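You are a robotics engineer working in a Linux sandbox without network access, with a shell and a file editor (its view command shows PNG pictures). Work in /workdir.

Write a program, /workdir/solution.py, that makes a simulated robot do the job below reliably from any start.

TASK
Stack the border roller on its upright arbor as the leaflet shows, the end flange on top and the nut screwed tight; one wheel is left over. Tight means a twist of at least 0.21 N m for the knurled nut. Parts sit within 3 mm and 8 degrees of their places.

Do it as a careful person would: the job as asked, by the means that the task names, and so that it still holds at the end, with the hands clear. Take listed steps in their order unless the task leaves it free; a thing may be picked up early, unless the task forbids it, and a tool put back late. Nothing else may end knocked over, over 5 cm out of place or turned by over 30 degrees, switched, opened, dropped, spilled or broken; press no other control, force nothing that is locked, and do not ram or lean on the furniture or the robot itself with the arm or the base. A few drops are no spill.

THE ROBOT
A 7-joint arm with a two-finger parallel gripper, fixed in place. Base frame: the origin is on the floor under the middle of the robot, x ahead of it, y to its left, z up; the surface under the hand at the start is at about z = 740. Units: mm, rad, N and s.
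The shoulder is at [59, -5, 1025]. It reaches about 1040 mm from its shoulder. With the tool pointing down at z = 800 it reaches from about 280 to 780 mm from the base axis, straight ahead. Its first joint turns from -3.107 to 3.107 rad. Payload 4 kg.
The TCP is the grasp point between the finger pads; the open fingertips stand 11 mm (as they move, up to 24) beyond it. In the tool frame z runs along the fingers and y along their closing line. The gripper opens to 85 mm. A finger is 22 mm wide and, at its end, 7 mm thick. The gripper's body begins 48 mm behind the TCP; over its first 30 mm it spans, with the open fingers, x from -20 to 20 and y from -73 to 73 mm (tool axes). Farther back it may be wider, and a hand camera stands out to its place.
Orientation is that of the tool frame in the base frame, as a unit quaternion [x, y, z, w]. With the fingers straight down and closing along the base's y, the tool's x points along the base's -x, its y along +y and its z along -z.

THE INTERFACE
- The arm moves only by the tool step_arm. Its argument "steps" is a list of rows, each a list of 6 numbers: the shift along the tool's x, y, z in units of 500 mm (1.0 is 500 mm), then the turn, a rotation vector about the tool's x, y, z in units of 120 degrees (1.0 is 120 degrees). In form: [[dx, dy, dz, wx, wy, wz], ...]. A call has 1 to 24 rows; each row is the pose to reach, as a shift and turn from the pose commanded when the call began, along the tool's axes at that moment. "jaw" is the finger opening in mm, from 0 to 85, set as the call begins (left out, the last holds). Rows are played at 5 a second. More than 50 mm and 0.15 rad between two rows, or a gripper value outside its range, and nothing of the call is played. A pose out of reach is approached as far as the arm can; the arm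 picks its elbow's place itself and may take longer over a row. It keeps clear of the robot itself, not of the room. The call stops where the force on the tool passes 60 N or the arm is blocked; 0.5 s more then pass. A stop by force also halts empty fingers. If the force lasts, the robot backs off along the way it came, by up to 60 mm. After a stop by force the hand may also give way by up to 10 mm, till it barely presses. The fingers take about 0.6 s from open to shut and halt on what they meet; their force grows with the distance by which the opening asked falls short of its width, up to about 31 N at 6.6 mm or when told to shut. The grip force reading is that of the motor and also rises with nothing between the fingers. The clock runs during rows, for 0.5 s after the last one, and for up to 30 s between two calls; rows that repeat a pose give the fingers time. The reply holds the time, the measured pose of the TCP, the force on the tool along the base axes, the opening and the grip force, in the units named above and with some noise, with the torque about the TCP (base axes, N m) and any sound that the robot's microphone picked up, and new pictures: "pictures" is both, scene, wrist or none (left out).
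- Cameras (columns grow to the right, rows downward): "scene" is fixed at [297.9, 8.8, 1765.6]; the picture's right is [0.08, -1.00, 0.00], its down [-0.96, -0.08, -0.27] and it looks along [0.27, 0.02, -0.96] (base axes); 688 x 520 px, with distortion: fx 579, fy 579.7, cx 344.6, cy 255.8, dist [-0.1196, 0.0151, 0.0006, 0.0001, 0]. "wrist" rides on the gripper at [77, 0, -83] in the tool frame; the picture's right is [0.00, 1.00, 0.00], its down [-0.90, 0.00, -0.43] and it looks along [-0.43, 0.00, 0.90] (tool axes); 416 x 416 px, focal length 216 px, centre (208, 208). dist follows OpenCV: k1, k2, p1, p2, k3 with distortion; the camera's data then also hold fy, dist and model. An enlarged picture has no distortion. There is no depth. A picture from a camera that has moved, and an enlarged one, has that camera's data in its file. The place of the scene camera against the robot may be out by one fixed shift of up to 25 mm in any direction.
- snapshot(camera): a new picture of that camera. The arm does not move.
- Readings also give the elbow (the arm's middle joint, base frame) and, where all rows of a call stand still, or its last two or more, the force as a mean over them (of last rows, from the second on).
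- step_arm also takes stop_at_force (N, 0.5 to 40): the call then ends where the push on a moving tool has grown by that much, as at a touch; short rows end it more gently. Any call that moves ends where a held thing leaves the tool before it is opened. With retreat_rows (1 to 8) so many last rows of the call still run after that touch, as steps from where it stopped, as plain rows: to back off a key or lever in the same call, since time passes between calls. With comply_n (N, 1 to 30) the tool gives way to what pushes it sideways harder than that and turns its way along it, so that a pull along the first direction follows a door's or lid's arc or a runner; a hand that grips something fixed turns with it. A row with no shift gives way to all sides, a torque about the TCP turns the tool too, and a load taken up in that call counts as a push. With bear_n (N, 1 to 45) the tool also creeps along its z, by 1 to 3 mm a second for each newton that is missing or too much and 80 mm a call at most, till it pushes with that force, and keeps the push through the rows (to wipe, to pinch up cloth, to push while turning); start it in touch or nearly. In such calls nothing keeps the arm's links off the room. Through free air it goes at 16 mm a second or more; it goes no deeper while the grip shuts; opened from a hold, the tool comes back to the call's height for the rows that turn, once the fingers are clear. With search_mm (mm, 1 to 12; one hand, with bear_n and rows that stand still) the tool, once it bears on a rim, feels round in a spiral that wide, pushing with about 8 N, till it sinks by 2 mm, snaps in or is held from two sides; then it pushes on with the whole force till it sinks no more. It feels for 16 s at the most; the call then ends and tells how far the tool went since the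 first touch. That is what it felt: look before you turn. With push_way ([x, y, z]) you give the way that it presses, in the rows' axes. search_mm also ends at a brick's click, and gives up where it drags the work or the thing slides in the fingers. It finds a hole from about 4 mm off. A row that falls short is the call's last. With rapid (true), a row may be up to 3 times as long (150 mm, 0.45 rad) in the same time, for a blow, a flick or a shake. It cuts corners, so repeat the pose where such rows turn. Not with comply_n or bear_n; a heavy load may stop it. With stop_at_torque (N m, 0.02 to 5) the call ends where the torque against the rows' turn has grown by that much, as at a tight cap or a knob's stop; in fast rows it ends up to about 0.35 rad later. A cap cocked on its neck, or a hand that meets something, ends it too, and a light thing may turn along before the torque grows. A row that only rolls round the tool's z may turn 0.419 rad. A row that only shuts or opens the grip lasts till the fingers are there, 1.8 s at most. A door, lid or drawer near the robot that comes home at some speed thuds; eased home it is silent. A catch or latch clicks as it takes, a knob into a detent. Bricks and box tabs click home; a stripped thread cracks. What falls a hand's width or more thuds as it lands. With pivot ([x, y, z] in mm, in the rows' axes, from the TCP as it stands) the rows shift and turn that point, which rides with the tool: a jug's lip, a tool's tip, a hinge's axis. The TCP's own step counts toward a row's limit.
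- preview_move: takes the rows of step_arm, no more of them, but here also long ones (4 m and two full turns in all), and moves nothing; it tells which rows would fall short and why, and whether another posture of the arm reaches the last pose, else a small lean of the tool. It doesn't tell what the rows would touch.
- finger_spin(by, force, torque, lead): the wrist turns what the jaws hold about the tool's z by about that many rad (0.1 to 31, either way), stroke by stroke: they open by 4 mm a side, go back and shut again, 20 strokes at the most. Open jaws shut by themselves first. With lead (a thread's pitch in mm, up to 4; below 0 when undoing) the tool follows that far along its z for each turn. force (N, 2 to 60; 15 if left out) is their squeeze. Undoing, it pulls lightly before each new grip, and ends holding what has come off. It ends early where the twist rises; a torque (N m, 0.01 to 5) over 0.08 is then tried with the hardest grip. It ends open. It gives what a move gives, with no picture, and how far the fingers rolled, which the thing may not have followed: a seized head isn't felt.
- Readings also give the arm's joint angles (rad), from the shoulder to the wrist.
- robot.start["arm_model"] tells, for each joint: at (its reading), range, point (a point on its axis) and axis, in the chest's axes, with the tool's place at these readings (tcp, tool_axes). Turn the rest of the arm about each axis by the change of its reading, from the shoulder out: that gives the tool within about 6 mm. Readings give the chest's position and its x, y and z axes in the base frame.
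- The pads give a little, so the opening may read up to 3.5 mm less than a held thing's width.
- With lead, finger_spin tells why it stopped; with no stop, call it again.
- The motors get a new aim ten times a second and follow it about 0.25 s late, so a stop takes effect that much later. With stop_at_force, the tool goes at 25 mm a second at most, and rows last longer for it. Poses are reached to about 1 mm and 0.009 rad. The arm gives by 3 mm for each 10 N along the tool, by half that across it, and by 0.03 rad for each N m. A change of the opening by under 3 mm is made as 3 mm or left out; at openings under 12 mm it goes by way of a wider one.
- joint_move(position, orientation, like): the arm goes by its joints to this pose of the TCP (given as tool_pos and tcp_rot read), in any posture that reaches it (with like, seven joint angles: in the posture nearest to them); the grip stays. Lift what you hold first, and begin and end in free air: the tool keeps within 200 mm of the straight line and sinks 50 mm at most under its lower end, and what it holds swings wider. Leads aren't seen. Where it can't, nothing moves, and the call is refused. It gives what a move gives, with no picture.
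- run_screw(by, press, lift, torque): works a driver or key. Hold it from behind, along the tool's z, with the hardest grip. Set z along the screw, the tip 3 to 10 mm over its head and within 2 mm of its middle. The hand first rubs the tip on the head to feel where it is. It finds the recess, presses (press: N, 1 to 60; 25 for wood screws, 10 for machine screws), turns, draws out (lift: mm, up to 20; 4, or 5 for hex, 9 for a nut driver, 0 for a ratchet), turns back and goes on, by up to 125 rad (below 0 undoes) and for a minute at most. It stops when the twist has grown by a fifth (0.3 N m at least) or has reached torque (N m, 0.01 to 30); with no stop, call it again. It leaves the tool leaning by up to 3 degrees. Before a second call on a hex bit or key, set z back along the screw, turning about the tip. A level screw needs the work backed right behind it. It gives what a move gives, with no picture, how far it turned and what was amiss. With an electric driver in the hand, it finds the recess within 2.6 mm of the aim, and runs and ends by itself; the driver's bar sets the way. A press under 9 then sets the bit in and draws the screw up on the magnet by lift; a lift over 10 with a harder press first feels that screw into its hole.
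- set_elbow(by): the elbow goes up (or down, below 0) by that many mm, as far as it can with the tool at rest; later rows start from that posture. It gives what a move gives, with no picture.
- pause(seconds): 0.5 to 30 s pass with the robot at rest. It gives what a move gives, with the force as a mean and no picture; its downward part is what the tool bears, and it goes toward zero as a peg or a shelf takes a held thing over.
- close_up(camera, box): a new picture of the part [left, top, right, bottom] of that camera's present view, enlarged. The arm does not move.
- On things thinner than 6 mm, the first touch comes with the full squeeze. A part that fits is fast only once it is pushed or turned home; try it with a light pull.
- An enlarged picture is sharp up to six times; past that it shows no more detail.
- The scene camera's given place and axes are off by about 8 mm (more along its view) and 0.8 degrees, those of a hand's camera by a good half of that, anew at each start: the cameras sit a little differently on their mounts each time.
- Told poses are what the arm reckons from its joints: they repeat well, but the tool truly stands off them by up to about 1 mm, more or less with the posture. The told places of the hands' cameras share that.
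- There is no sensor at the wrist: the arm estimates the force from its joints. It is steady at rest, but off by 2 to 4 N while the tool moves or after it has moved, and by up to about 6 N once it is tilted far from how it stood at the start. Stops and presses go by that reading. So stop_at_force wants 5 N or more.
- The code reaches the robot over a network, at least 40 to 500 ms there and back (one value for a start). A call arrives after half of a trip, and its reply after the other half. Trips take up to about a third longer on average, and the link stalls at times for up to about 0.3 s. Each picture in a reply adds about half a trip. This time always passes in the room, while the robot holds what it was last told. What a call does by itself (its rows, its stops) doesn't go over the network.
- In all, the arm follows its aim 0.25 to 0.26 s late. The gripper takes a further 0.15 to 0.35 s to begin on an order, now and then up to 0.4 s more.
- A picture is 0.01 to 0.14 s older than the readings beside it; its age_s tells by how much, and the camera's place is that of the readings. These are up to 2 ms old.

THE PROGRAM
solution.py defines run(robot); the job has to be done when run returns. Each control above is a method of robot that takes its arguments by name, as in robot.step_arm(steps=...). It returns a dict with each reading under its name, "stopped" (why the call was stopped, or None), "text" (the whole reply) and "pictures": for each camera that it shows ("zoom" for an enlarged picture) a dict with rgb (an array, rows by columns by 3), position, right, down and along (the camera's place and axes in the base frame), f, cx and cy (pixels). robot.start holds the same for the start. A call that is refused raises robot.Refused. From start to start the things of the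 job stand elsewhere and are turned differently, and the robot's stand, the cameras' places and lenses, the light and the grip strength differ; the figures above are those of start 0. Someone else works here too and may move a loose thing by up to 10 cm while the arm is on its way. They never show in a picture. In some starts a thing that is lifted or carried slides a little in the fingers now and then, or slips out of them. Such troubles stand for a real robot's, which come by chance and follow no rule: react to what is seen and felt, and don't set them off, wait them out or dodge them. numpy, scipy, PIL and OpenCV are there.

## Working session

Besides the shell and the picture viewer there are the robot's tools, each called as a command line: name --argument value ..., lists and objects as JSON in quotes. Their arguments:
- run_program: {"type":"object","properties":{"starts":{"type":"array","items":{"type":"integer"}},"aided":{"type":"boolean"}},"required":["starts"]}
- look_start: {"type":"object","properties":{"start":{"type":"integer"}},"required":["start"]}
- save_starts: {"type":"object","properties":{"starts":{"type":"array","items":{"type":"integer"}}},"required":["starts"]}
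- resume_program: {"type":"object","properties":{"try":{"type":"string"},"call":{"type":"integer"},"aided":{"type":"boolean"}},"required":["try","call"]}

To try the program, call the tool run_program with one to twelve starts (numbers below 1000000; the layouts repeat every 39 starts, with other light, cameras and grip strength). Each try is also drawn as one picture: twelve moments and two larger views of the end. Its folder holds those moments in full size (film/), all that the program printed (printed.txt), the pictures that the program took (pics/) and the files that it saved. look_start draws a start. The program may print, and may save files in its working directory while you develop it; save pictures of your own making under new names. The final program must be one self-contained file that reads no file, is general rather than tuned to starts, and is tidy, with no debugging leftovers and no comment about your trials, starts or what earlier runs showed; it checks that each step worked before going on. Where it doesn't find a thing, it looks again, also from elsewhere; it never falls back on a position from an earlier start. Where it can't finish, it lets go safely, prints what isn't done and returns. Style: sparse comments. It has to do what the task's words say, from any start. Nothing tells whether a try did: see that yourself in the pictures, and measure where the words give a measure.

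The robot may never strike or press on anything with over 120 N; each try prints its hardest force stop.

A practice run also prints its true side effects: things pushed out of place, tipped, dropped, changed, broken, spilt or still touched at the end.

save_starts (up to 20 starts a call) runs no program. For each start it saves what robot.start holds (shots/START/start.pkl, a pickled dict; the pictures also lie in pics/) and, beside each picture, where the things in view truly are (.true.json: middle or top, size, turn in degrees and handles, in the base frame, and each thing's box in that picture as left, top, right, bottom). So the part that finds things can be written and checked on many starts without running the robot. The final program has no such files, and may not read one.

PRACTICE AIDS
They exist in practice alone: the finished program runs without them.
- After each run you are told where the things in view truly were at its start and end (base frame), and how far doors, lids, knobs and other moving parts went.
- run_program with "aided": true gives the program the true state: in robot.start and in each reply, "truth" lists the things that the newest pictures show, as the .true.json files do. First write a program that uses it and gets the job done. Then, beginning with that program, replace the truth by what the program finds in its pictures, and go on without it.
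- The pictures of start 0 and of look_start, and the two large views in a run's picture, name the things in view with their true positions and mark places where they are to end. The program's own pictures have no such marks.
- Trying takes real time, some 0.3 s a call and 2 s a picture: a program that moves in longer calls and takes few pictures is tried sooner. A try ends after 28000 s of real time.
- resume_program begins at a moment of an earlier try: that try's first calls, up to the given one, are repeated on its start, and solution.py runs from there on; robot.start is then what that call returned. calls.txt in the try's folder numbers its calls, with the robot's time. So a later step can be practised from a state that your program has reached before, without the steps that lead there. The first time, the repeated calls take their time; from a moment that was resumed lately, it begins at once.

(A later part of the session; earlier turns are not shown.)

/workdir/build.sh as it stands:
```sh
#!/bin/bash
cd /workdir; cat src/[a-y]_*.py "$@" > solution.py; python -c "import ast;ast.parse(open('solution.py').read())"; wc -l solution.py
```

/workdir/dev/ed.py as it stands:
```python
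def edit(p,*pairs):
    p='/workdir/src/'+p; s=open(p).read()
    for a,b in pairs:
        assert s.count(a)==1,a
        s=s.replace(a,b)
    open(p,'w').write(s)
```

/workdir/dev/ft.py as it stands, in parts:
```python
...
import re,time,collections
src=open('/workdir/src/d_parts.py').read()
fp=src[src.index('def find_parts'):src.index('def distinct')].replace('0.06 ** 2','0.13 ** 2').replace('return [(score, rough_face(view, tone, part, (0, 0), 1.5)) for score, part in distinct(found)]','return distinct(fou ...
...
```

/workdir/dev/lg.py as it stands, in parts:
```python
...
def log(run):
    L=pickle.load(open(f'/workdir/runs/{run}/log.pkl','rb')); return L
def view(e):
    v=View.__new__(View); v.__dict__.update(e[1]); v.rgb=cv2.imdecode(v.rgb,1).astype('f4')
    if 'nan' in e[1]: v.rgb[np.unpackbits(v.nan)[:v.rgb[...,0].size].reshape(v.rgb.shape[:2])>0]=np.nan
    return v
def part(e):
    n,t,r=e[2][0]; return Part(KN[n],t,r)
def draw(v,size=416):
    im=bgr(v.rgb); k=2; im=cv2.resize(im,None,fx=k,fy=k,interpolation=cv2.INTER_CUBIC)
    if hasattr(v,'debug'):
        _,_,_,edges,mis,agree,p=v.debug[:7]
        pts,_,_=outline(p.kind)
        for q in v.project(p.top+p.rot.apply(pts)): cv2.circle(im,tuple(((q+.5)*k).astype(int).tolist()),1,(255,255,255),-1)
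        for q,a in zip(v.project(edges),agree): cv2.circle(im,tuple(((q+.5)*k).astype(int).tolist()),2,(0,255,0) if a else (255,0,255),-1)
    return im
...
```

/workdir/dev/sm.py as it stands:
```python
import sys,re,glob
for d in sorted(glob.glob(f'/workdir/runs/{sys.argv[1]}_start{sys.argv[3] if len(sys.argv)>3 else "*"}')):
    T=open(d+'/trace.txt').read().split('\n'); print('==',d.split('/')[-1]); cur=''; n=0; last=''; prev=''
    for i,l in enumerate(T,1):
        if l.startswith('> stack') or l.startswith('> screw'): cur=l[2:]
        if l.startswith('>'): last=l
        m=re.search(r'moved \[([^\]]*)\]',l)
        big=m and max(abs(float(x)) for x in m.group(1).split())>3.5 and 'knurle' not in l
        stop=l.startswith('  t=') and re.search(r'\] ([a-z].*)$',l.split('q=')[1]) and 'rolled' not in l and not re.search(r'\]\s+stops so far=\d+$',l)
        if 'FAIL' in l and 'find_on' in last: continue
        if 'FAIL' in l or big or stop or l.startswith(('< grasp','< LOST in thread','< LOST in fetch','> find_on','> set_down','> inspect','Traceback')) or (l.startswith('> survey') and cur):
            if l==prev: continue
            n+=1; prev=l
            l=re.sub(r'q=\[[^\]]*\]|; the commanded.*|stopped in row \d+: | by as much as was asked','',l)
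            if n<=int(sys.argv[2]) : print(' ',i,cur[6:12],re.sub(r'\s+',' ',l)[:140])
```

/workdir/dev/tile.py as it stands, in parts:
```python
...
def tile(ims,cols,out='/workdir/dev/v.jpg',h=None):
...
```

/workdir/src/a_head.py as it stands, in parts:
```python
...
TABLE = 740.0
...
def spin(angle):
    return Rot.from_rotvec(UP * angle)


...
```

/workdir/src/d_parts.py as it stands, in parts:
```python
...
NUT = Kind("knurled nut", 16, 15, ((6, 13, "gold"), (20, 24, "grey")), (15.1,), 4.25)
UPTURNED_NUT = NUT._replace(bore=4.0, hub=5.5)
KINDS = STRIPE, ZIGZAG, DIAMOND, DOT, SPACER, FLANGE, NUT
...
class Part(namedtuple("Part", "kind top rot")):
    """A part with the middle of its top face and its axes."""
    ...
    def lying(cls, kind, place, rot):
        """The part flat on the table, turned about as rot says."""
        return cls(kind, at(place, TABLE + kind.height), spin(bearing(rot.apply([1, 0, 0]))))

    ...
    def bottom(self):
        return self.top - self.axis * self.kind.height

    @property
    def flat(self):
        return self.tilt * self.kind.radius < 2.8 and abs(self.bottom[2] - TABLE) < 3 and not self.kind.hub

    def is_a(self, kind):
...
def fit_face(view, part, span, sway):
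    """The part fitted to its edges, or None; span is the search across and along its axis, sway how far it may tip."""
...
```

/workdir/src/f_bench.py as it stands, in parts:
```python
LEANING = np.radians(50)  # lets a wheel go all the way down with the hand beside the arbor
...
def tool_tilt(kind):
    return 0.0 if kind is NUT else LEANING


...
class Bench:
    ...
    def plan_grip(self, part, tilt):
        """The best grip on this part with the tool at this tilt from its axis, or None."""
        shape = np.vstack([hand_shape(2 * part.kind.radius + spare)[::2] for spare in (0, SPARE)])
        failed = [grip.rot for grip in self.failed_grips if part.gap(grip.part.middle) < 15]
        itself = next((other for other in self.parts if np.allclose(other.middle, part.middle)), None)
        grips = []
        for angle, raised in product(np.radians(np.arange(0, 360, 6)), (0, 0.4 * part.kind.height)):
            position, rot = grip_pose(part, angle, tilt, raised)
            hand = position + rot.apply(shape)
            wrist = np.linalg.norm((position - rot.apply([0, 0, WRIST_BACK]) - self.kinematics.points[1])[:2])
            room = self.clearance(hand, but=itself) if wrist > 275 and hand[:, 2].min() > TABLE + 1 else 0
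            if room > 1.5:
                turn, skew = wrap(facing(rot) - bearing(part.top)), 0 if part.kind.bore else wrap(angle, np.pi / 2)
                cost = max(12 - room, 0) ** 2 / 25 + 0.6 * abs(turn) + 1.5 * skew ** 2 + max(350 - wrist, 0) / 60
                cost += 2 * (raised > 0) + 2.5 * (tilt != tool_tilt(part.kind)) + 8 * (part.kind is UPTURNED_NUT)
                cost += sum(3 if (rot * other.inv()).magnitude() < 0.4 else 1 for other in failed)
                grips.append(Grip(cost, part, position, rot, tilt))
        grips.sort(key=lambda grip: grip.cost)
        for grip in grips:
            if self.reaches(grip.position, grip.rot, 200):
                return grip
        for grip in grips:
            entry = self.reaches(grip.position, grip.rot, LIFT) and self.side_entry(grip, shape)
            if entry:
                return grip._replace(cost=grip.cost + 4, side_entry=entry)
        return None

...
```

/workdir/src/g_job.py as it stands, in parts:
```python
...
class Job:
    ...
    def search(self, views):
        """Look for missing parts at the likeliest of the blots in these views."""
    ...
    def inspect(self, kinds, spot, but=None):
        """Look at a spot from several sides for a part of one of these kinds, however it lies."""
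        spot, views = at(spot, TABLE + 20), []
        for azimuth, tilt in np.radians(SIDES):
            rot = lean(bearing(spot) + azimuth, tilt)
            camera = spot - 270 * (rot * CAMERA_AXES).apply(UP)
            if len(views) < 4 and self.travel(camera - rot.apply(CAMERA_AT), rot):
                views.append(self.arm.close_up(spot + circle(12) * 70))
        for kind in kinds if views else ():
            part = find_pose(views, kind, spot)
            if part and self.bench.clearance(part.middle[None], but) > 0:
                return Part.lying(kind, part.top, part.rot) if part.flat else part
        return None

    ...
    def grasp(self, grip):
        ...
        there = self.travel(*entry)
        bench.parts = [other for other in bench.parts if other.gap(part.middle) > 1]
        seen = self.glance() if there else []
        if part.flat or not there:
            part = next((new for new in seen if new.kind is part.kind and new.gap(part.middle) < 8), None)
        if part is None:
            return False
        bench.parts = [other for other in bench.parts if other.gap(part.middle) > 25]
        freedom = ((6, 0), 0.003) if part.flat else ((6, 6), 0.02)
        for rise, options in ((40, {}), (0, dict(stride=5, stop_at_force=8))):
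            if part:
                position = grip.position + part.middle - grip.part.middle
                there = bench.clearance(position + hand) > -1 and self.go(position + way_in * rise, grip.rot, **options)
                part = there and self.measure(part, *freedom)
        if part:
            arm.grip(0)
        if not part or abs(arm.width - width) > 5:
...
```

```bash
cd /workdir/runs && f(){ sed -n "$2" $1/trace.txt | grep -v '^  t=.*\] *$\|swing\|find#\|> glance\|let_go\|free_hand\|hardest at' | sed -E 's/q=\[[^]]*\]//; s/ +/ /g' | cut -c1-150; }; f 026_start33 '560,$p' | head -50; echo; f 026_start36 '466,$p' | head -40; echo;  f 026_start32 '392,408p'; f 026_start38 '214,230p'
```

```text
 fit#143 OK end fl [ 599.63 -201. 914.52] yaw -0.1 tilt 0.1 moved [-0.07 0.19 -0.29] [0. 1. 1.]
> stack knurled nut
> fetch knurled nut
> grasp grip cost 2.51 az -12 tilt 12 knurle [ 729.44 -161.68 755. ] yaw 0.0 tilt 0.0 None
 fit#145 OK knurle [ 730.04 -163.34 755. ] yaw 0.0 tilt 0.1 moved [-1.37 0.64 0. ] [1. 0.79 1. ]
 fit#146 OK knurle [ 729.92 -163.12 755. ] yaw -0.0 tilt 0.1 moved [-0.12 0.22 0. ] [0.96 0.92 1. ]
> set_down
 t=610.4 [ 495.2 -378.8 768.9] w=31.2 F=[-0.4 -1.1 0.6] stopped in row 12: the force on the tool changed by as much as was asked; the commanded pose n
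> grasp grip cost 0.01 az -36 tilt 0 knurle [ 497.71 -379.94 755. ] yaw 0.0 tilt 0.0 None
 fit#148 OK knurle [ 498.87 -380.23 755. ] yaw 0.0 tilt 0.2 moved [-1.11 -0.48 0. ] [1. 1. 1.]
 fit#149 OK knurle [ 498.25 -380.03 755. ] yaw 0.0 tilt 0.3 moved [-0.62 0.2 -0. ] [1. 1. 1.]
 t=623.7 [ 498.7 -380.1 812.7] w=0.0 F=[ 1.1 -0.6 -0.9] stopped in row 2: the held thing left the tool; the commanded pose is now the measured one sto
< LOST in grasp
< LOST in fetch
> survey
> inspect 
 fit#159 OK knurle^ [ 492.63 -344.06 757.4 ] yaw -50.8 tilt 1.9 moved [-0.16 0.29 0.55] [1. 0.92 1. ]
 pose#[160, 161, 162, 163] [ 492.61 -344.96 760. ] 0.62 OK knurle^ [ 492.63 -344.06 757.4 ] yaw -50.8 tilt 1.9 [ 492.51 -344.27 749.9 ]
 parts ['knurle^ [ 492.63 -344.06 757.4 ] yaw -50.8 tilt 1.9', 'dot wh [559.12 24.21 762. ] yaw 5.0 tilt 0.0']
> fetch knurled nut
> grasp grip cost 8.27 az -9 tilt 50 knurle^ [ 492.63 -344.06 757.4 ] yaw -50.8 tilt 1.9 None
 fit#165 OK knurle^ [ 491.87 -344.98 761.73] yaw -50.8 tilt 1.1 moved [-0.76 -0.93 4.33] [1. 0.98 1. ]
 fit#166 OK knurle^ [ 491.64 -345.33 760.36] yaw -50.8 tilt 1.0 moved [-0.23 -0.35 -1.37] [1. 0.94 1. ]
< grasp False
> survey
> inspect 
 fit#176 OK knurle^ [ 492.32 -349.64 756.21] yaw 154.0 tilt 2.5 moved [-0.11 0.43 0.51] [1. 0.71 1. ]
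 pose#[177, 178, 179, 180] [ 492.1 -349. 760. ] 0.61 OK knurle^ [ 492.32 -349.64 756.21] yaw 154.0 tilt 2.5 [ 492. -349.55 748.72]
 parts ['dot wh [559.47 25.58 762. ] yaw 5.0 tilt 0.0', 'knurle^ [ 492.32 -349.64 756.21] yaw 154.0 tilt 2.5']
> grasp grip cost 9.28 az -62 tilt 50 knurle^ [ 492.32 -349.64 756.21] yaw 154.0 tilt 2.5 None
 fit#182 OK knurle^ [ 491.93 -349.47 760.67] yaw 154.0 tilt 0.7 moved [-0.4 0.16 4.46] [1. 0.79 1. ]
 fit#183 OK knurle^ [ 492.23 -349.78 757.65] yaw 154.0 tilt 1.3 moved [ 0.31 -0.31 -3.03] [1. 0.94 1. ]
> set_down
> grasp grip cost 3.44 az 230 tilt 50 knurle [ 472.9 -405.69 756. ] yaw 18.4 tilt 90.0 None
 fit#185 OK knurle [ 471.87 -417.1 759.77] yaw 49.9 tilt 92.0 moved [ -1.03 -11.41 3.77] [1. 0.85 1. ]
 fit#186 OK knurle [ 472.44 -417.09 758.56] yaw 50.1 tilt 90.9 moved [ 0.57 0.02 -1.21] [1. 0.83 1. ]
> set_down
 t=823.0 [ 468.9 -395.7 772.1] w=30.8 F=[-0.3 -2.1 3.2] stopped in row 12: the force on the tool changed by as much as was asked; the commanded pose n
> grasp grip cost 0.02 az -42 tilt 0 knurle [ 477.71 -399.94 755. ] yaw 0.0 tilt 0.0 None
 fit#188 OK knurle [ 480.72 -400.23 755. ] yaw 0.0 tilt 0.2 moved [-0.15 0.23 0. ] [1. 1. 1.]
 fit#189 OK knurle [ 480.55 -400.14 755. ] yaw 0.0 tilt 0.3 moved [-0.17 0.09 -0. ] [1. 1. 1.]
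> thread knurled nut 181.0
> bring_near
 fit#190 OK knurle [ 516. -340.11 799.17] yaw 0.0 tilt 0.4 moved [-0.46 -0.77 -0.03] [1. 1. 1.]
> line_up 194.3 0.5
 fit#191 OK knurle [ 599.05 -201.38 989.71] yaw 42.1 tilt 0.3 moved [-0.46 -0.18 0.14] [1. 1. 1.]
 fit#192 OK knurle [ 599.8 -200.24 950.19] yaw 41.9 tilt 0.2 moved [-0.04 -0.16 0.19] [1. 1. 1.]
 fit#193 OK knurle [ 598.84 -200.95 949.69] yaw 41.8 tilt 0.5 moved [0.24 0.14 0.09] [1. 1. 1.]
 fit#194 OK knurle [ 599.7 -200.34 949.04] yaw 41.9 tilt 0.0 moved [-0.42 -0.12 -0.04] [1. 0.98 1. ]
 fit#195 OK knurle [ 598.41 -200.51 935.28] yaw 41.9 tilt 0.3 moved [-0.42 -0.09 -0.85] [1. 1. 1.]

> inspect 
 fit#126 OK knurle [ 692.3 -134.67 755.32] yaw -28.5 tilt 90.8 moved [-0.43 -0.04 0.49] [1. 0.67 1. ]
 pose#[127, 128, 129, 130] [ 692.99 -133.66 760. ] 0.72 OK knurle^ [ 699.36 -121.44 755.54] yaw -28.5 tilt 89.2 [ 695.83 -128.05 755.43]
 parts ['dot wh [611.26 225.6 762. ] yaw 5.0 tilt 0.0', 'knurle^ [ 699.36 -121.44 755.54] yaw -28.5 tilt 89.2']
> fetch knurled nut
> grasp grip cost 3.62 az 242 tilt 90 knurle [ 692.3 -134.67 755.32] yaw -28.5 tilt 90.8 None
 fit#132 FAIL knurle [ 690.71 -137.18 760.14] yaw -28.0 tilt 88.9 moved [-1.59 -2.51 4.82] [0.29 0.79 1. ]
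< grasp False
> survey
> inspect 
 fit#142 OK knurle [ 692.37 -134.78 755.21] yaw -28.8 tilt 90.7 moved [-0.23 -0.17 0.37] [1. 0.65 1. ]
 pose#[143, 144, 145, 146] [ 694.73 -135.11 760. ] 0.73 OK knurle^ [ 699.51 -121.59 755.4 ] yaw -28.8 tilt 89.3 [ 695.94 -128.18 755.3 ]
 parts ['dot wh [611.09 226.76 762. ] yaw 5.0 tilt 0.0', 'knurle^ [ 699.51 -121.59 755.4 ] yaw -28.8 tilt 89.3']
> grasp grip cost 4.63 az 242 tilt 50 knurle [ 692.37 -134.78 755.21] yaw -28.8 tilt 90.7 None
 fit#148 OK knurle [ 689.39 -138.78 758.41] yaw -30.1 tilt 92.5 moved [-2.98 -4. 3.2 ] [1. 0.85 1. ]
 fit#149 OK knurle [ 690.76 -136.9 756.48] yaw -29.1 tilt 91.4 moved [ 1.37 1.89 -1.93] [1. 0.96 1. ]
> set_down
 t=603.5 [ 582.8 -184.5 770.2] w=32.0 F=[ 0.4 -0.6 1. ] stopped in row 12: the force on the tool changed by as much as was asked; the commanded pose n
> grasp grip cost 0.01 az -18 tilt 0 knurle [ 592.27 -183.84 755. ] yaw 0.0 tilt 0.0 None
 fit#151 OK knurle [ 596.07 -182.26 755. ] yaw 0.0 tilt 0.4 moved [ 0.21 -0.17 0. ] [1. 1. 1.]
 fit#152 OK knurle [ 596.32 -182.78 755. ] yaw 0.0 tilt 0.9 moved [ 0.25 -0.52 0. ] [1. 1. 1.]
> thread knurled nut 181.0
> bring_near
 fit#153 OK knurle [ 610.3 -132.78 799.57] yaw 0.0 tilt 0.8 moved [-0.62 2. -1.04] [1. 1. 1.]
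> line_up 194.3 0.5
 fit#154 OK knurle [651.67 -0.23 989.68] yaw 17.7 tilt 0.3 moved [ 0.46 -0.63 0.3 ] [1. 1. 1.]
 fit#155 OK knurle [650.5 0.93 949.1 ] yaw 17.6 tilt 0.3 moved [-0.07 -0.23 -0.48] [1. 1. 1.]
 fit#156 OK knurle [650.51 -0.07 949.89] yaw 18.3 tilt 0.3 moved [-0.19 0.31 -0.11] [1. 0.98 1. ]
 fit#157 OK knurle [650.77 -0.03 948.58] yaw 18.2 tilt 0.2 moved [0.08 0.13 0.69] [1. 1. 1.]
 fit#158 OK knurle [648.78 0.25 934.12] yaw 18.2 tilt 0.3 moved [-0.89 -0.22 -0.87] [0.92 0.98 1. ]
 fit#159 OK knurle [648.88 0.4 934.31] yaw 0.0 tilt 0.3 moved [-1.77 -0. -1.72] [0.83 1. 1. ]
> screw_nut
 t=689.5 [650.4 -0.1 946.7] w=48.0 F=[-0.8 -0.6 -0.2] fingers rolled=12.008 strokes=5
 fit#160 OK knurle [651.32 1. 932.24] yaw 0.0 tilt 0.2 moved [ 0.63 0.6 -3.79] [1. 1. 1.]
 t=744.6 [650.1 -0.5 943. ] w=48.0 F=[ 0. -0.1 -1. ] fingers rolled=12.008 strokes=5
 fit#161 OK knurle [651.25 1.24 929.68] yaw 0.0 tilt 0.1 moved [ 0.57 0.83 -2.59] [1. 1. 1.]
 t=799.1 [650.4 -0.7 939.1] w=48.0 F=[-0.2 0.2 0.3] fingers rolled=12.008 strokes=5
 fit#162 OK knurle [651.1 0.97 927.43] yaw 0.0 tilt 0.2 moved [ 0.41 0.56 -2.28] [1. 1. 1.]
 t=821.9 [650. -0. 941.1] w=48.4 F=[-0.6 -2.1 -1.2] the twist at the wrist rose to the torque asked for fingers rolled=2.077 strokes=3
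 fit#163 OK knurle [650.13 1.45 927.03] yaw 0.0 tilt 0.2 moved [-0.54 1.05 -2. ] [1. 1. 1.]

> grasp grip cost 2.52 az -30 tilt 12 knurle [ 668.24 -354.61 755. ] yaw 0.0 tilt 0.0 None
 fit#97 OK knurle [ 667.42 -354.51 755. ] yaw 0.0 tilt 0.1 moved [-0.57 1.15 0. ] [1. 0.73 1. ]
 fit#98 OK knurle [ 667.89 -354.75 755. ] yaw 0.0 tilt 0.2 moved [ 0.47 -0.24 -0. ] [1. 0.96 1. ]
> set_down
 fit#54 OK diamon [477.96 140.63 770. ] yaw -1.4 tilt 0.1 moved [-0.26 -0.89 0. ] [1. 1. 1.]
 fit#55 OK diamon [477.95 140.67 770. ] yaw -1.3 tilt 0.2 moved [-0.01 0.05 0. ] [1. 1. 1.]
> thread diamond wheel 87.0
> bring_near
 fit#56 FAIL diamon [473.39 138.06 812.01] yaw -3.0 tilt 23.2 moved [-3.97 -2.52 -3.38] [0.53 0.49 0.5 ]
 fit#57 OK diamon [478.56 140.35 793.79] yaw 0.0 tilt 0.9 moved [ 1.21 -0.23 -21.6 ] [1. 1. 1.]
```

```bash
cd /workdir/dev && cat > e1.py <<'E'
from ed import edit
edit('d_parts.py',('''    def flat(self):
        return self.tilt * self.kind.radius < 2.8 and abs(self.bottom[2] - TABLE) < 3 and not self.kind.hub
''','''    def level(self):
        return self.tilt * self.kind.radius < 2.8 and abs(self.bottom[2] - TABLE) < 3

    @property
    def flat(self):
        """Level on the table and the right way up."""
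        return self.level and self.kind is not UPTURNED_NUT
'''))
edit('g_job.py',("Part.lying(kind, part.top, part.rot) if part.flat else part","Part.lying(part.kind, part.top, part.rot) if part.level else part"),
("((6, 0), 0.003) if part.flat else","((6, 0), 0.003) if part.level else"))
edit('f_bench.py',("2.5 * (tilt != tool_tilt(part.kind)) + 8","2.5 * (tilt != tool_tilt(part.kind)) + 1.5 * (tilt > LEANING) + 8"))
E
python e1.py; cat > t4.py <<'E'
from lg import *
for run,idx in (('026_start33',(165,166,182,183)),('024_start29',(131,162,163,180,181))):
    L=log(run)
    for i in idx:
        v=view(L[i]); p=part(L[i]); r=fit_face(v,Part.lying(UPTURNED_NUT,p.top,spin(0)),(6,0),0.003); d=v.debug
        r2=fit_face(v,Part.lying(NUT,p.top,spin(0)),(6,0),0.003)
        print(i,bool(r),d[6].top,np.array(d[:3]),bool(r2),np.array(v.debug[:2]))
E
python t4.py
```

```text
165 False [ 492.99 -345.23  755.  ] [1.   0.46 1.  ] False [0.46 1.  ]
166 True [ 492.7 -345.8  755. ] [1.   0.58 1.  ] False [0.38 0.92]
182 True [ 492.3 -350.3  755. ] [1.   0.73 1.  ] True [1.   0.83]
183 True [ 492.54 -350.27  755.  ] [1.   0.85 1.  ] True [1.   0.58]
131 True [348.03 359.52 755.  ] [0.92 1.   1.  ] False [0.25 0.44]
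162 True [348.62 359.08 755.  ] [1.   0.75 1.  ] False [0.04 0.81]
163 True [348.26 359.16 755.  ] [1.   0.79 1.  ] False [0.38 0.73]
180 True [346.47 362.62 755.  ] [1.   0.77 1.  ] False [0.08 0.83]
181 True [346.34 362.36 755.  ] [1.   0.79 1.  ] False [0.33 0.75]
```

```bash
cd /workdir/dev && cat > t4.py <<'E'
from lg import *
ims=[]; V=[]
for run,idx in (('026_start33',(165,166,182,183)),('024_start29',(131,162,163,180,181))):
    L=log(run)
    for i in idx: V.append((view(L[i]),part(L[i])))
for hub in (5,5.5,6):
  for rad in (15.1,15.4,15.7):
    k=UPTURNED_NUT._replace(hub=hub,circles=(rad,)); o=[]
    for v,p in V:
        r=fit_face(v,Part.lying(k,p.top,spin(0)),(6,0),0.003); d=v.debug; o.append(f"{d[0]:.1f}/{d[1]:.2f}")
        if hub==5.5 and rad==15.1 and len(ims)<4: ims.append(draw(v))
    print(hub,rad,*o)
tile(ims,4,h=480,out='v.jpg')
E
python t4.py
```

```text
5 15.1 1.0/0.52 1.0/0.62 1.0/0.75 1.0/0.90 1.0/1.00 1.0/0.79 0.9/0.79 1.0/0.81 1.0/0.81
5 15.4 1.0/1.00 1.0/0.94 1.0/0.94 1.0/0.96 1.0/0.60 0.8/0.77 0.7/0.62 0.9/0.73 0.8/0.65
5 15.7 1.0/1.00 1.0/0.94 1.0/0.79 1.0/0.69 1.0/0.44 0.7/0.71 0.6/0.75 0.8/0.75 0.6/0.75
5.5 15.1 1.0/0.46 1.0/0.58 1.0/0.73 1.0/0.85 0.9/1.00 1.0/0.75 1.0/0.79 1.0/0.77 1.0/0.79
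5.5 15.4 1.0/1.00 1.0/0.92 1.0/0.92 1.0/0.98 1.0/0.65 1.0/0.77 1.0/0.71 1.0/0.71 1.0/0.67
5.5 15.7 1.0/1.00 1.0/0.94 1.0/0.79 1.0/0.67 1.0/0.44 0.8/0.75 0.8/0.75 0.9/0.75 0.8/0.75
6 15.1 1.0/0.46 1.0/0.50 1.0/0.67 1.0/0.77 0.8/1.00 0.8/0.73 1.0/0.69 0.8/0.73 1.0/0.71
6 15.4 1.0/0.98 1.0/0.90 1.0/0.96 1.0/0.98 1.0/0.60 1.0/0.75 1.0/0.73 1.0/0.73 1.0/0.71
6 15.7 1.0/1.00 1.0/0.94 1.0/0.79 1.0/0.69 1.0/0.42 1.0/0.77 1.0/0.79 1.0/0.81 1.0/0.75
```

View /workdir/dev/v.jpg

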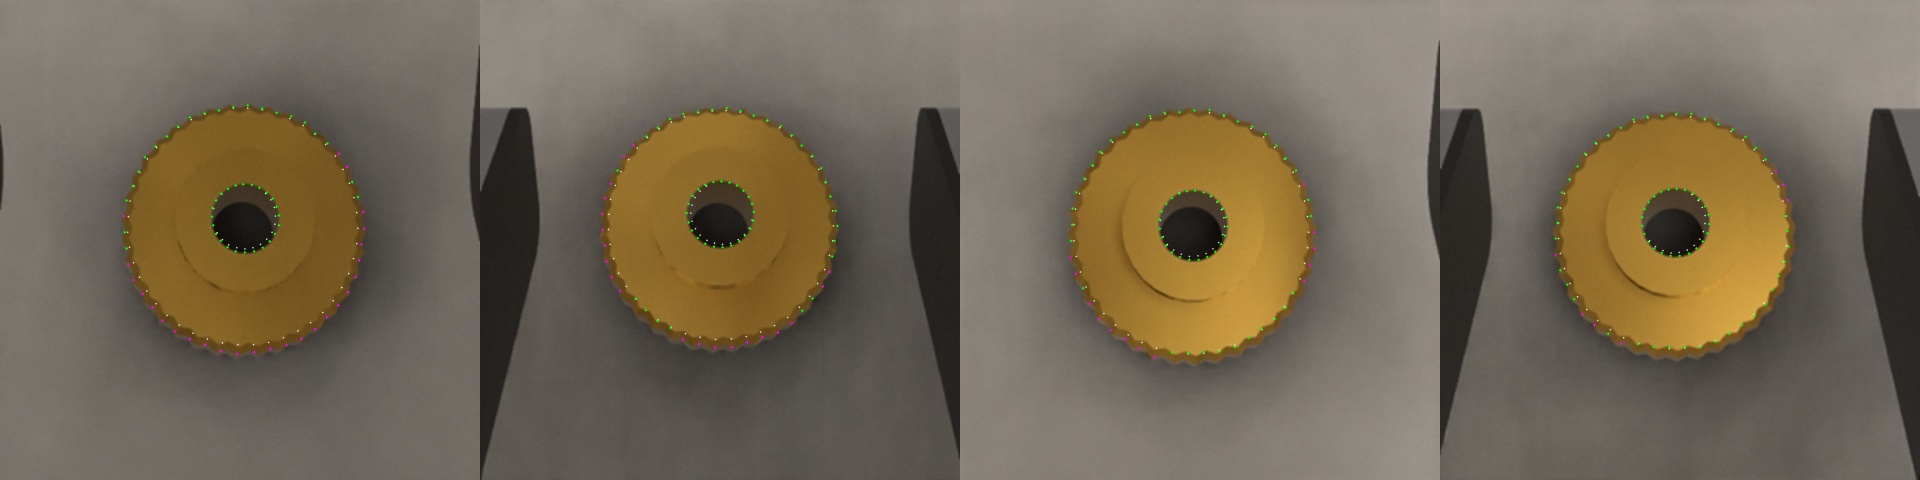

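```bash
cd /workdir/dev && cat > shares.py <<'E'
import re,glob,sys,numpy as np,collections
D=collections.defaultdict(list)
for t in glob.glob(f'/workdir/runs/{sys.argv[1]}_start*/trace.txt'):
    ctx=''
    for l in open(t):
        if l.startswith('>'): ctx=l.split()[1]
        m=re.search(r'fit#(\d+) (OK|FAIL) (\S+).*\] \[([^\]]*)\]$',l)
        if m and m.group(2)=='OK': D[m.group(3),ctx].append(list(map(float,m.group(4).split())))
for k,v in sorted(D.items()):
    v=np.array(v)
    if len(v)>8 and (k[0].startswith('knu') or v[:,1].min()<0.65 or v[:,2].min()<0.5): print(k,len(v),'hole',np.sort(v[:,0])[:3],'rim',np.sort(v[:,1])[:4],'paint',np.sort(v[:,2])[:3])
E
python shares.py '02[2-6]'
```

```text
('knurle', 'bring_near') 37 hole [0.96 1.   1.  ] rim [0.92 0.94 0.94 0.96] paint [1. 1. 1.]
('knurle', 'find_on_arbor') 16 hole [1. 1. 1.] rim [0.67 0.67 0.69 0.69] paint [0.78 0.83 0.94]
('knurle', 'glance') 100 hole [0.96 1.   1.  ] rim [0.6  0.6  0.65 0.71] paint [0.81 1.   1.  ]
('knurle', 'let_go') 33 hole [0.83 0.92 0.96] rim [0.92 0.94 0.94 0.94] paint [1. 1. 1.]
('knurle', 'line_up') 137 hole [0.92 0.92 0.92] rim [0.81 0.85 0.85 0.88] paint [0.92 1.   1.  ]
('knurle', 'screw_nut') 128 hole [0. 0. 0.] rim [0.75 0.79 0.81 0.85] paint [0.   0.72 1.  ]
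('spacer', 'line_up') 269 hole [0. 0. 0.] rim [0.51 0.51 0.51 0.54] paint [0.42 0.46 0.46]
```

```bash
cd /workdir/dev && python - <<'E'
from ed import edit
edit('d_parts.py',("NUT._replace(bore=4.0, hub=5.5)","NUT._replace(circles=(15.4,), bore=4.0, hub=5.5)"))
E
cd .. && ./build.sh dev/z_debug.py && python -m py_compile solution.py
```

```text
1506 solution.py
```

run_program --starts '[40,41,42,43,44,45,46,47,48,49,50,51]'

```text
start 40: the program ran to its end; ended at 746 s after 312 calls; force stops 0; side effects: none; picture: runs/027_start40/film.png
truly, at the start (base frame, mm): stripe wheel middle [443.0, -39.0, 746.0], turned 101.0 degrees; zigzag wheel middle [686.0, 268.0, 751.0], turned -12.0 degrees; spacer wheel middle [629.0, -153.0, 746.0], turned -115.0 degrees; diamond wheel middle [536.0, 169.0, 755.0], turned 44.0 degrees; spacer wheel middle [639.0, 357.0, 746.0], turned 95.0 degrees; zigzag wheel middle [522.0, -209.0, 751.0], turned -51.0 degrees; stripe wheel middle [720.0, 106.0, 746.0], turned 122.0 degrees; end flange middle [508.0, -315.0, 745.0], turned 45.0 degrees; knurled nut middle [759.0, -34.0, 747.0], turned 7.0 degrees
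truly, at the end (base frame, mm): stripe wheel middle [600.0, 50.0, 896.0], turned 179.0 degrees; zigzag wheel middle [600.0, 50.0, 804.0], turned 1.0 degrees; diamond wheel middle [600.0, 50.0, 841.0], turned 90.0 degrees; zigzag wheel middle [600.0, 50.0, 879.0], turned -2.0 degrees; stripe wheel middle [600.0, 50.0, 786.0], turned -180.0 degrees; end flange middle [601.0, 50.0, 908.0], turned 48.0 degrees; knurled nut middle [600.0, 50.0, 920.0], turned -53.0 degrees; dot wheel middle [560.0, 275.0, 751.0], turned -85.0 degrees; leaflet middle [921.0, 57.0, 873.0], turned -87.0 degrees

start 41: the program ran to its end; ended at 636 s after 296 calls; force stops 0; side effects: none; picture: runs/027_start41/film.png
truly, at the start (base frame, mm): stripe wheel middle [504.0, -44.0, 746.0], turned -140.0 degrees; zigzag wheel middle [715.0, 299.0, 751.0], turned -34.0 degrees; spacer wheel middle [736.0, -245.0, 746.0], turned -2.0 degrees; diamond wheel middle [467.0, 77.0, 755.0], turned 62.0 degrees; spacer wheel middle [574.0, 401.0, 746.0], turned -115.0 degrees; zigzag wheel middle [448.0, -239.0, 751.0], turned -173.0 degrees; stripe wheel middle [768.0, 98.0, 746.0], turned 139.0 degrees; end flange middle [632.0, -364.0, 745.0], turned -42.0 degrees; knurled nut middle [639.0, -160.0, 747.0], turned -15.0 degrees
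truly, at the end (base frame, mm): stripe wheel middle [650.0, 50.0, 786.0], turned 180.0 degrees; zigzag wheel middle [650.0, 50.0, 804.0], turned -90.0 degrees; diamond wheel middle [650.0, 50.0, 842.0], turned 0.0 degrees; zigzag wheel middle [650.0, 50.0, 879.0], turned -92.0 degrees; stripe wheel middle [650.0, 50.0, 896.0], turned 178.0 degrees; end flange middle [650.0, 50.0, 908.0], turned -19.0 degrees; knurled nut middle [650.0, 50.0, 920.0], turned -65.0 degrees; dot wheel middle [610.0, 275.0, 751.0], turned -85.0 degrees; leaflet middle [977.0, 25.0, 873.0], turned -99.0 degrees

start 42: the program ran to its end; ended at 695 s after 305 calls; force stops 0; side effects: none; picture: runs/027_start42/film.png
truly, at the start (base frame, mm): stripe wheel middle [559.0, -138.0, 746.0], turned -56.0 degrees; zigzag wheel middle [736.0, 226.0, 751.0], turned 104.0 degrees; spacer wheel middle [648.0, -237.0, 746.0], turned 16.0 degrees; diamond wheel middle [498.0, 111.0, 755.0], turned -62.0 degrees; spacer wheel middle [644.0, 340.0, 746.0], turned 172.0 degrees; zigzag wheel middle [395.0, -98.0, 751.0], turned 170.0 degrees; stripe wheel middle [637.0, 158.0, 746.0], turned 174.0 degrees; end flange middle [380.0, 10.0, 745.0], turned -110.0 degrees; knurled nut middle [578.0, -373.0, 747.0], turned 108.0 degrees
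truly, at the end (base frame, mm): stripe wheel middle [600.0, 0.0, 896.0], turned -92.0 degrees; zigzag wheel middle [600.0, 0.0, 804.0], turned 90.0 degrees; diamond wheel middle [600.0, 0.0, 842.0], turned 0.0 degrees; zigzag wheel middle [600.0, 0.0, 879.0], turned -91.0 degrees; stripe wheel middle [600.0, 0.0, 786.0], turned 179.0 degrees; end flange middle [600.0, -1.0, 908.0], turned -31.0 degrees; knurled nut middle [600.0, 0.0, 920.0], turned 88.0 degrees; dot wheel middle [560.0, 225.0, 751.0], turned -85.0 degrees; leaflet middle [906.0, -116.0, 873.0], turned -95.0 degrees

start 43: the program ran to its end; ended at 1111 s after 516 calls; force stops 0; side effects: none; picture: runs/027_start43/film.png
truly, at the start (base frame, mm): stripe wheel middle [657.0, -127.0, 746.0], turned -123.0 degrees; zigzag wheel middle [826.0, 189.0, 751.0], turned 163.0 degrees; spacer wheel middle [647.0, -250.0, 746.0], turned 108.0 degrees; diamond wheel middle [550.0, -12.0, 755.0], turned -57.0 degrees; spacer wheel middle [493.0, 319.0, 746.0], turned 40.0 degrees; zigzag wheel middle [485.0, -128.0, 751.0], turned -138.0 degrees; stripe wheel middle [779.0, 86.0, 746.0], turned -1.0 degrees; end flange middle [790.0, -322.0, 745.0], turned -60.0 degrees; knurled nut middle [739.0, -146.0, 747.0], turned -164.0 degrees; dot wheel middle [610.0, 225.0, 751.0], turned -85.0 degrees
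truly, at the end (base frame, mm): stripe wheel middle [650.0, 0.0, 896.0], turned -93.0 degrees; zigzag wheel middle [650.0, 0.0, 879.0], turned -91.0 degrees; diamond wheel middle [650.0, 0.0, 842.0], turned -90.0 degrees; zigzag wheel middle [650.0, 0.0, 804.0], turned -180.0 degrees; stripe wheel middle [650.0, 0.0, 786.0], turned 0.0 degrees; end flange middle [650.0, 0.0, 908.0], turned -39.0 degrees; knurled nut middle [650.0, 0.0, 920.0], turned -142.0 degrees; dot wheel middle [610.0, 225.0, 751.0], turned -85.0 degrees; leaflet middle [959.0, -85.0, 873.0], turned -94.0 degrees

start 44: the program ran to its end; ended at 825 s after 333 calls; force stops 0; side effects: none; picture: runs/027_start44/film.png
truly, at the start (base frame, mm): stripe wheel middle [438.0, -104.0, 746.0], turned 66.0 degrees; zigzag wheel middle [651.0, 205.0, 751.0], turned -76.0 degrees; spacer wheel middle [666.0, -253.0, 746.0], turned -153.0 degrees; diamond wheel middle [560.0, 77.0, 755.0], turned 83.0 degrees; spacer wheel middle [455.0, 283.0, 746.0], turned 135.0 degrees; zigzag wheel middle [364.0, -225.0, 751.0], turned -151.0 degrees; stripe wheel middle [661.0, 61.0, 746.0], turned -14.0 degrees; end flange middle [470.0, 58.0, 745.0], turned -77.0 degrees; knurled nut middle [579.0, -441.0, 747.0], turned -16.0 degrees
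truly, at the end (base frame, mm): stripe wheel middle [600.0, -50.0, 786.0], turned 0.0 degrees; zigzag wheel middle [600.0, -50.0, 804.0], turned -90.0 degrees; diamond wheel middle [600.0, -50.0, 842.0], turned 180.0 degrees; zigzag wheel middle [600.0, -50.0, 879.0], turned 178.0 degrees; stripe wheel middle [600.0, -50.0, 897.0], turned -1.0 degrees; end flange middle [600.0, -50.0, 908.0], turned -28.0 degrees; knurled nut middle [600.0, -50.0, 920.0], turned 1.0 degrees; dot wheel middle [560.0, 175.0, 751.0], turned -85.0 degrees; leaflet middle [904.0, -1.0, 873.0], turned -77.0 degrees

start 45: the program ran to its end; ended at 672 s after 299 calls; force stops 0; side effects: none; picture: runs/027_start45/film.png
truly, at the start (base frame, mm): stripe wheel middle [653.0, -174.0, 746.0], turned 115.0 degrees; zigzag wheel middle [755.0, 236.0, 751.0], turned -62.0 degrees; spacer wheel middle [781.0, -311.0, 746.0], turned 34.0 degrees; diamond wheel middle [639.0, 69.0, 755.0], turned 174.0 degrees; spacer wheel middle [485.0, 177.0, 746.0], turned 164.0 degrees; zigzag wheel middle [463.0, -158.0, 751.0], turned 51.0 degrees; stripe wheel middle [747.0, 65.0, 746.0], turned 157.0 degrees; end flange middle [649.0, -417.0, 745.0], turned 105.0 degrees; knurled nut middle [649.0, -290.0, 747.0], turned -167.0 degrees
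truly, at the end (base frame, mm): stripe wheel middle [700.0, -50.0, 786.0], turned 89.0 degrees; zigzag wheel middle [700.0, -50.0, 804.0], turned -90.0 degrees; diamond wheel middle [700.0, -50.0, 842.0], turned -180.0 degrees; zigzag wheel middle [700.0, -50.0, 879.0], turned -2.0 degrees; stripe wheel middle [700.0, -50.0, 897.0], turned 178.0 degrees; end flange middle [700.0, -50.0, 908.0], turned 131.0 degrees; knurled nut middle [700.0, -50.0, 920.0], turned -175.0 degrees; leaflet middle [991.0, -125.0, 873.0], turned -71.0 degrees; dot wheel middle [660.0, 175.0, 751.0], turned -85.0 degrees

start 46: the program ran to its end; ended at 665 s after 298 calls; force stops 0; side effects: none; picture: runs/027_start46/film.png
truly, at the start (base frame, mm): stripe wheel middle [511.0, 91.0, 746.0], turned -117.0 degrees; zigzag wheel middle [692.0, 332.0, 751.0], turned -163.0 degrees; spacer wheel middle [617.0, -37.0, 746.0], turned -36.0 degrees; diamond wheel middle [500.0, 238.0, 755.0], turned 61.0 degrees; spacer wheel middle [587.0, 425.0, 746.0], turned 91.0 degrees; zigzag wheel middle [486.0, -107.0, 751.0], turned -178.0 degrees; stripe wheel middle [713.0, 233.0, 746.0], turned -138.0 degrees; end flange middle [649.0, -281.0, 745.0], turned -111.0 degrees; knurled nut middle [670.0, -149.0, 747.0], turned -172.0 degrees
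truly, at the end (base frame, mm): stripe wheel middle [650.0, 100.0, 896.0], turned -93.0 degrees; zigzag wheel middle [650.0, 100.0, 804.0], turned -179.0 degrees; diamond wheel middle [650.0, 100.0, 842.0], turned 90.0 degrees; zigzag wheel middle [650.0, 100.0, 879.0], turned -92.0 degrees; stripe wheel middle [650.0, 100.0, 786.0], turned 179.0 degrees; end flange middle [651.0, 100.0, 908.0], turned -90.0 degrees; knurled nut middle [650.0, 100.0, 920.0], turned 134.0 degrees; leaflet middle [935.0, 69.0, 873.0], turned -82.0 degrees; dot wheel middle [610.0, 325.0, 751.0], turned -85.0 degrees

start 47: the program ran to its end; ended at 674 s after 305 calls; force stops 0; side effects: none; picture: runs/027_start47/film.png
truly, at the start (base frame, mm): stripe wheel middle [555.0, 42.0, 746.0], turned -83.0 degrees; zigzag wheel middle [705.0, 475.0, 751.0], turned 13.0 degrees; spacer wheel middle [503.0, -35.0, 746.0], turned -149.0 degrees; diamond wheel middle [491.0, 308.0, 755.0], turned 67.0 degrees; spacer wheel middle [409.0, 387.0, 746.0], turned -48.0 degrees; zigzag wheel middle [414.0, 105.0, 751.0], turned 65.0 degrees; stripe wheel middle [604.0, 335.0, 746.0], turned 134.0 degrees; end flange middle [713.0, 16.0, 745.0], turned -82.0 degrees; knurled nut middle [659.0, -184.0, 747.0], turned -80.0 degrees
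truly, at the end (base frame, mm): stripe wheel middle [600.0, 200.0, 896.0], turned -2.0 degrees; zigzag wheel middle [600.0, 200.0, 804.0], turned 0.0 degrees; diamond wheel middle [600.0, 200.0, 842.0], turned -1.0 degrees; zigzag wheel middle [600.0, 200.0, 879.0], turned -2.0 degrees; stripe wheel middle [600.0, 200.0, 786.0], turned 90.0 degrees; end flange middle [600.0, 200.0, 908.0], turned -85.0 degrees; knurled nut middle [600.0, 200.0, 920.0], turned -127.0 degrees; leaflet middle [883.0, 141.0, 873.0], turned -94.0 degrees; dot wheel middle [560.0, 425.0, 751.0], turned -85.0 degrees

start 48: the program ran to its end; ended at 805 s after 391 calls; force stops 0; side effects: none; picture: runs/027_start48/film.png
truly, at the start (base frame, mm): stripe wheel middle [248.0, -550.0, 746.0], turned 13.0 degrees; zigzag wheel middle [710.0, -373.0, 751.0], turned -5.0 degrees; spacer wheel middle [324.0, -648.0, 746.0], turned 128.0 degrees; diamond wheel middle [398.0, -381.0, 755.0], turned 129.0 degrees; spacer wheel middle [646.0, -224.0, 746.0], turned 85.0 degrees; zigzag wheel middle [211.0, -651.0, 751.0], turned -170.0 degrees; stripe wheel middle [648.0, -447.0, 746.0], turned 50.0 degrees; end flange middle [139.0, -483.0, 745.0], turned 142.0 degrees; knurled nut middle [392.0, -603.0, 747.0], turned -89.0 degrees
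truly, at the end (base frame, mm): stripe wheel middle [424.0, -495.0, 897.0], turned 43.0 degrees; zigzag wheel middle [424.0, -495.0, 879.0], turned -46.0 degrees; diamond wheel middle [425.0, -495.0, 842.0], turned 45.0 degrees; zigzag wheel middle [424.0, -495.0, 804.0], turned -134.0 degrees; stripe wheel middle [424.0, -495.0, 786.0], turned 46.0 degrees; end flange middle [424.0, -496.0, 908.0], turned -152.0 degrees; knurled nut middle [424.0, -495.0, 920.0], turned -113.0 degrees; leaflet middle [677.0, -664.0, 873.0], turned -139.0 degrees; dot wheel middle [555.0, -308.0, 751.0], turned -130.0 degrees

start 49: the program ran to its end; ended at 732 s after 337 calls; force stops 0; side effects: none; picture: runs/027_start49/film.png
truly, at the start (base frame, mm): stripe wheel middle [458.0, -112.0, 746.0], turned -79.0 degrees; zigzag wheel middle [716.0, 139.0, 751.0], turned -150.0 degrees; spacer wheel middle [716.0, -317.0, 746.0], turned -47.0 degrees; diamond wheel middle [618.0, 84.0, 755.0], turned -63.0 degrees; spacer wheel middle [755.0, 251.0, 746.0], turned 60.0 degrees; zigzag wheel middle [586.0, -293.0, 751.0], turned 41.0 degrees; stripe wheel middle [773.0, 27.0, 746.0], turned -147.0 degrees; end flange middle [619.0, -422.0, 745.0], turned -53.0 degrees; knurled nut middle [536.0, -72.0, 747.0], turned -75.0 degrees
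truly, at the end (base frame, mm): stripe wheel middle [650.0, -50.0, 896.0], turned -2.0 degrees; zigzag wheel middle [650.0, -50.0, 879.0], turned 178.0 degrees; diamond wheel middle [650.0, -50.0, 842.0], turned -91.0 degrees; zigzag wheel middle [650.0, -50.0, 804.0], turned 90.0 degrees; stripe wheel middle [650.0, -50.0, 786.0], turned 180.0 degrees; end flange middle [650.0, -50.0, 908.0], turned -24.0 degrees; knurled nut middle [650.0, -50.0, 920.0], turned -53.0 degrees; leaflet middle [943.0, -65.0, 873.0], turned -95.0 degrees; dot wheel middle [610.0, 175.0, 751.0], turned -85.0 degrees

start 50: the program ran to its end; ended at 733 s after 337 calls; force stops 0; side effects: none; picture: runs/027_start50/film.png
truly, at the start (base frame, mm): stripe wheel middle [697.0, -192.0, 746.0], turned 29.0 degrees; zigzag wheel middle [754.0, 263.0, 751.0], turned -69.0 degrees; spacer wheel middle [774.0, -251.0, 746.0], turned -173.0 degrees; diamond wheel middle [599.0, 80.0, 755.0], turned -68.0 degrees; spacer wheel middle [533.0, 173.0, 746.0], turned 154.0 degrees; zigzag wheel middle [686.0, -288.0, 751.0], turned -68.0 degrees; stripe wheel middle [774.0, 74.0, 746.0], turned -38.0 degrees; end flange middle [562.0, -367.0, 745.0], turned -89.0 degrees; knurled nut middle [477.0, -327.0, 747.0], turned 45.0 degrees
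truly, at the end (base frame, mm): stripe wheel middle [650.0, -50.0, 896.0], turned -2.0 degrees; zigzag wheel middle [650.0, -50.0, 804.0], turned -90.0 degrees; diamond wheel middle [650.0, -50.0, 842.0], turned -90.0 degrees; zigzag wheel middle [650.0, -50.0, 879.0], turned -92.0 degrees; stripe wheel middle [650.0, -50.0, 786.0], turned 0.0 degrees; end flange middle [650.0, -51.0, 908.0], turned -58.0 degrees; knurled nut middle [650.0, -50.0, 920.0], turned 8.0 degrees; leaflet middle [946.0, -72.0, 873.0], turned -87.0 degrees; dot wheel middle [610.0, 175.0, 751.0], turned -85.0 degrees

start 51: the program ran to its end; ended at 675 s after 308 calls; force stops 0; side effects: none; picture: runs/027_start51/film.png
truly, at the start (base frame, mm): stripe wheel middle [514.0, -152.0, 746.0], turned 95.0 degrees; zigzag wheel middle [715.0, 192.0, 751.0], turned 4.0 degrees; spacer wheel middle [696.0, -301.0, 746.0], turned 98.0 degrees; diamond wheel middle [524.0, -19.0, 755.0], turned -155.0 degrees; spacer wheel middle [689.0, 343.0, 746.0], turned 105.0 degrees; zigzag wheel middle [607.0, -249.0, 751.0], turned 52.0 degrees; stripe wheel middle [759.0, 93.0, 746.0], turned -131.0 degrees; end flange middle [778.0, -3.0, 745.0], turned -144.0 degrees; knurled nut middle [561.0, -354.0, 747.0], turned -134.0 degrees
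truly, at the end (base frame, mm): stripe wheel middle [650.0, -50.0, 896.0], turned 178.0 degrees; zigzag wheel middle [650.0, -50.0, 879.0], turned -2.0 degrees; spacer wheel middle [650.0, -50.0, 862.0], turned 89.0 degrees; diamond wheel middle [650.0, -50.0, 842.0], turned -91.0 degrees; zigzag wheel middle [650.0, -50.0, 804.0], turned 91.0 degrees; stripe wheel middle [650.0, -50.0, 786.0], turned -89.0 degrees; end flange middle [650.0, -50.0, 908.0], turned -110.0 degrees; knurled nut middle [650.0, -50.0, 920.0], turned -152.0 degrees; dot wheel middle [610.0, 175.0, 751.0], turned -85.0 degrees; leaflet middle [977.0, -26.0, 873.0], turned -80.0 degrees
```

```bash
cd /workdir/dev && cat ../runs/027_start*/printed.txt | head; python sm.py 027 22 | grep -v "force on the tool changed\|it sank\|< LOST in fetch" | cut -c1-120
```

```text
== 027_start40
  406 knurle > set_down
== 027_start41
== 027_start42
== 027_start43
  137 zigzag  t=168.9 [725.5 91.4 999.1] w=27.6 F=[ 3.8 0.8 -0.8] the held thing left the tool
  140 zigzag < LOST in thread
  145 zigzag > survey
  165 zigzag > inspect 
  481 knurle > set_down
  484 knurle  t=563.5 [ 737.5 -146.3 857.2] w=0.0 F=[1. 0.7 1.4] the held thing left the tool
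  492 knurle > survey
  509 knurle > inspect 
  552 knurle > set_down
  573 knurle < grasp False
  574 knurle > survey
  607 knurle > inspect 
  665 knurle > set_down
  688 knurle < grasp False
  700 knurle  t=811.0 [ 576.3 -207. 812.3] w=0.0 F=[ 0.1 0.6 -0.9] the held thing left the tool
  707 knurle > survey
  725 knurle > inspect 
== 027_start44
  433 knurle < grasp False
  434 knurle > survey
  455 knurle > inspect 
== 027_start45
== 027_start46
== 027_start47
== 027_start48
  392 end fl  t=406.4 [ 376.2 -521. 995. ] w=14.0 F=[-0.1 3.3 1.9] the held thing left the tool
  395 end fl < LOST in thread
  400 end fl > find_on_arbor end flange
  423 end fl > survey
  444 end fl > inspect 
  523 knurle > set_down
== 027_start49
  404 knurle < grasp False
  405 knurle > survey
  423 knurle > inspect 
== 027_start50
  171 spacer  t=186.0 [ 764.4 -250.9 1011.7] w=0.0 F=[-0.1 0.8 0.1] the held thing left the tool
  172 spacer < LOST in thread
  177 spacer > survey
  194 spacer > inspect 
== 027_start51
```

```bash
cd /workdir && cat build.sh && wc -l src/*.py && grep -n "debug" src/*.py; python -m pyflakes --version; ls runs | tail -20
```

```text
#!/bin/bash
cd /workdir; cat src/[a-y]_*.py "$@" > solution.py; python -c "import ast;ast.parse(open('solution.py').read())"; wc -l solution.py
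   68 src/a_head.py
  103 src/b_view.py
   90 src/c_arbor.py
  239 src/d_parts.py
   80 src/d_poses.py
   59 src/d_sheet.py
  201 src/e_arm.py
  129 src/f_bench.py
  450 src/g_job.py
 1419 total
src/d_parts.py:185:    view.debug = agree[hole].sum() / max(shown[hole].sum(), 1), share, paint_share(view, part), edges, misfit(x), agree, part, shown[hole].sum()
src/d_sheet.py:42:        view.debug = scores.max()
src/d_sheet.py:55:        view.debug = share
026_start31
026_start32
026_start33
026_start34
026_start35
026_start36
026_start37
026_start38
027_start40
027_start41
027_start42
027_start43
027_start44
027_start45
027_start46
027_start47
027_start48
027_start49
027_start50
027_start51
python3.13: No module named pyflakes
```

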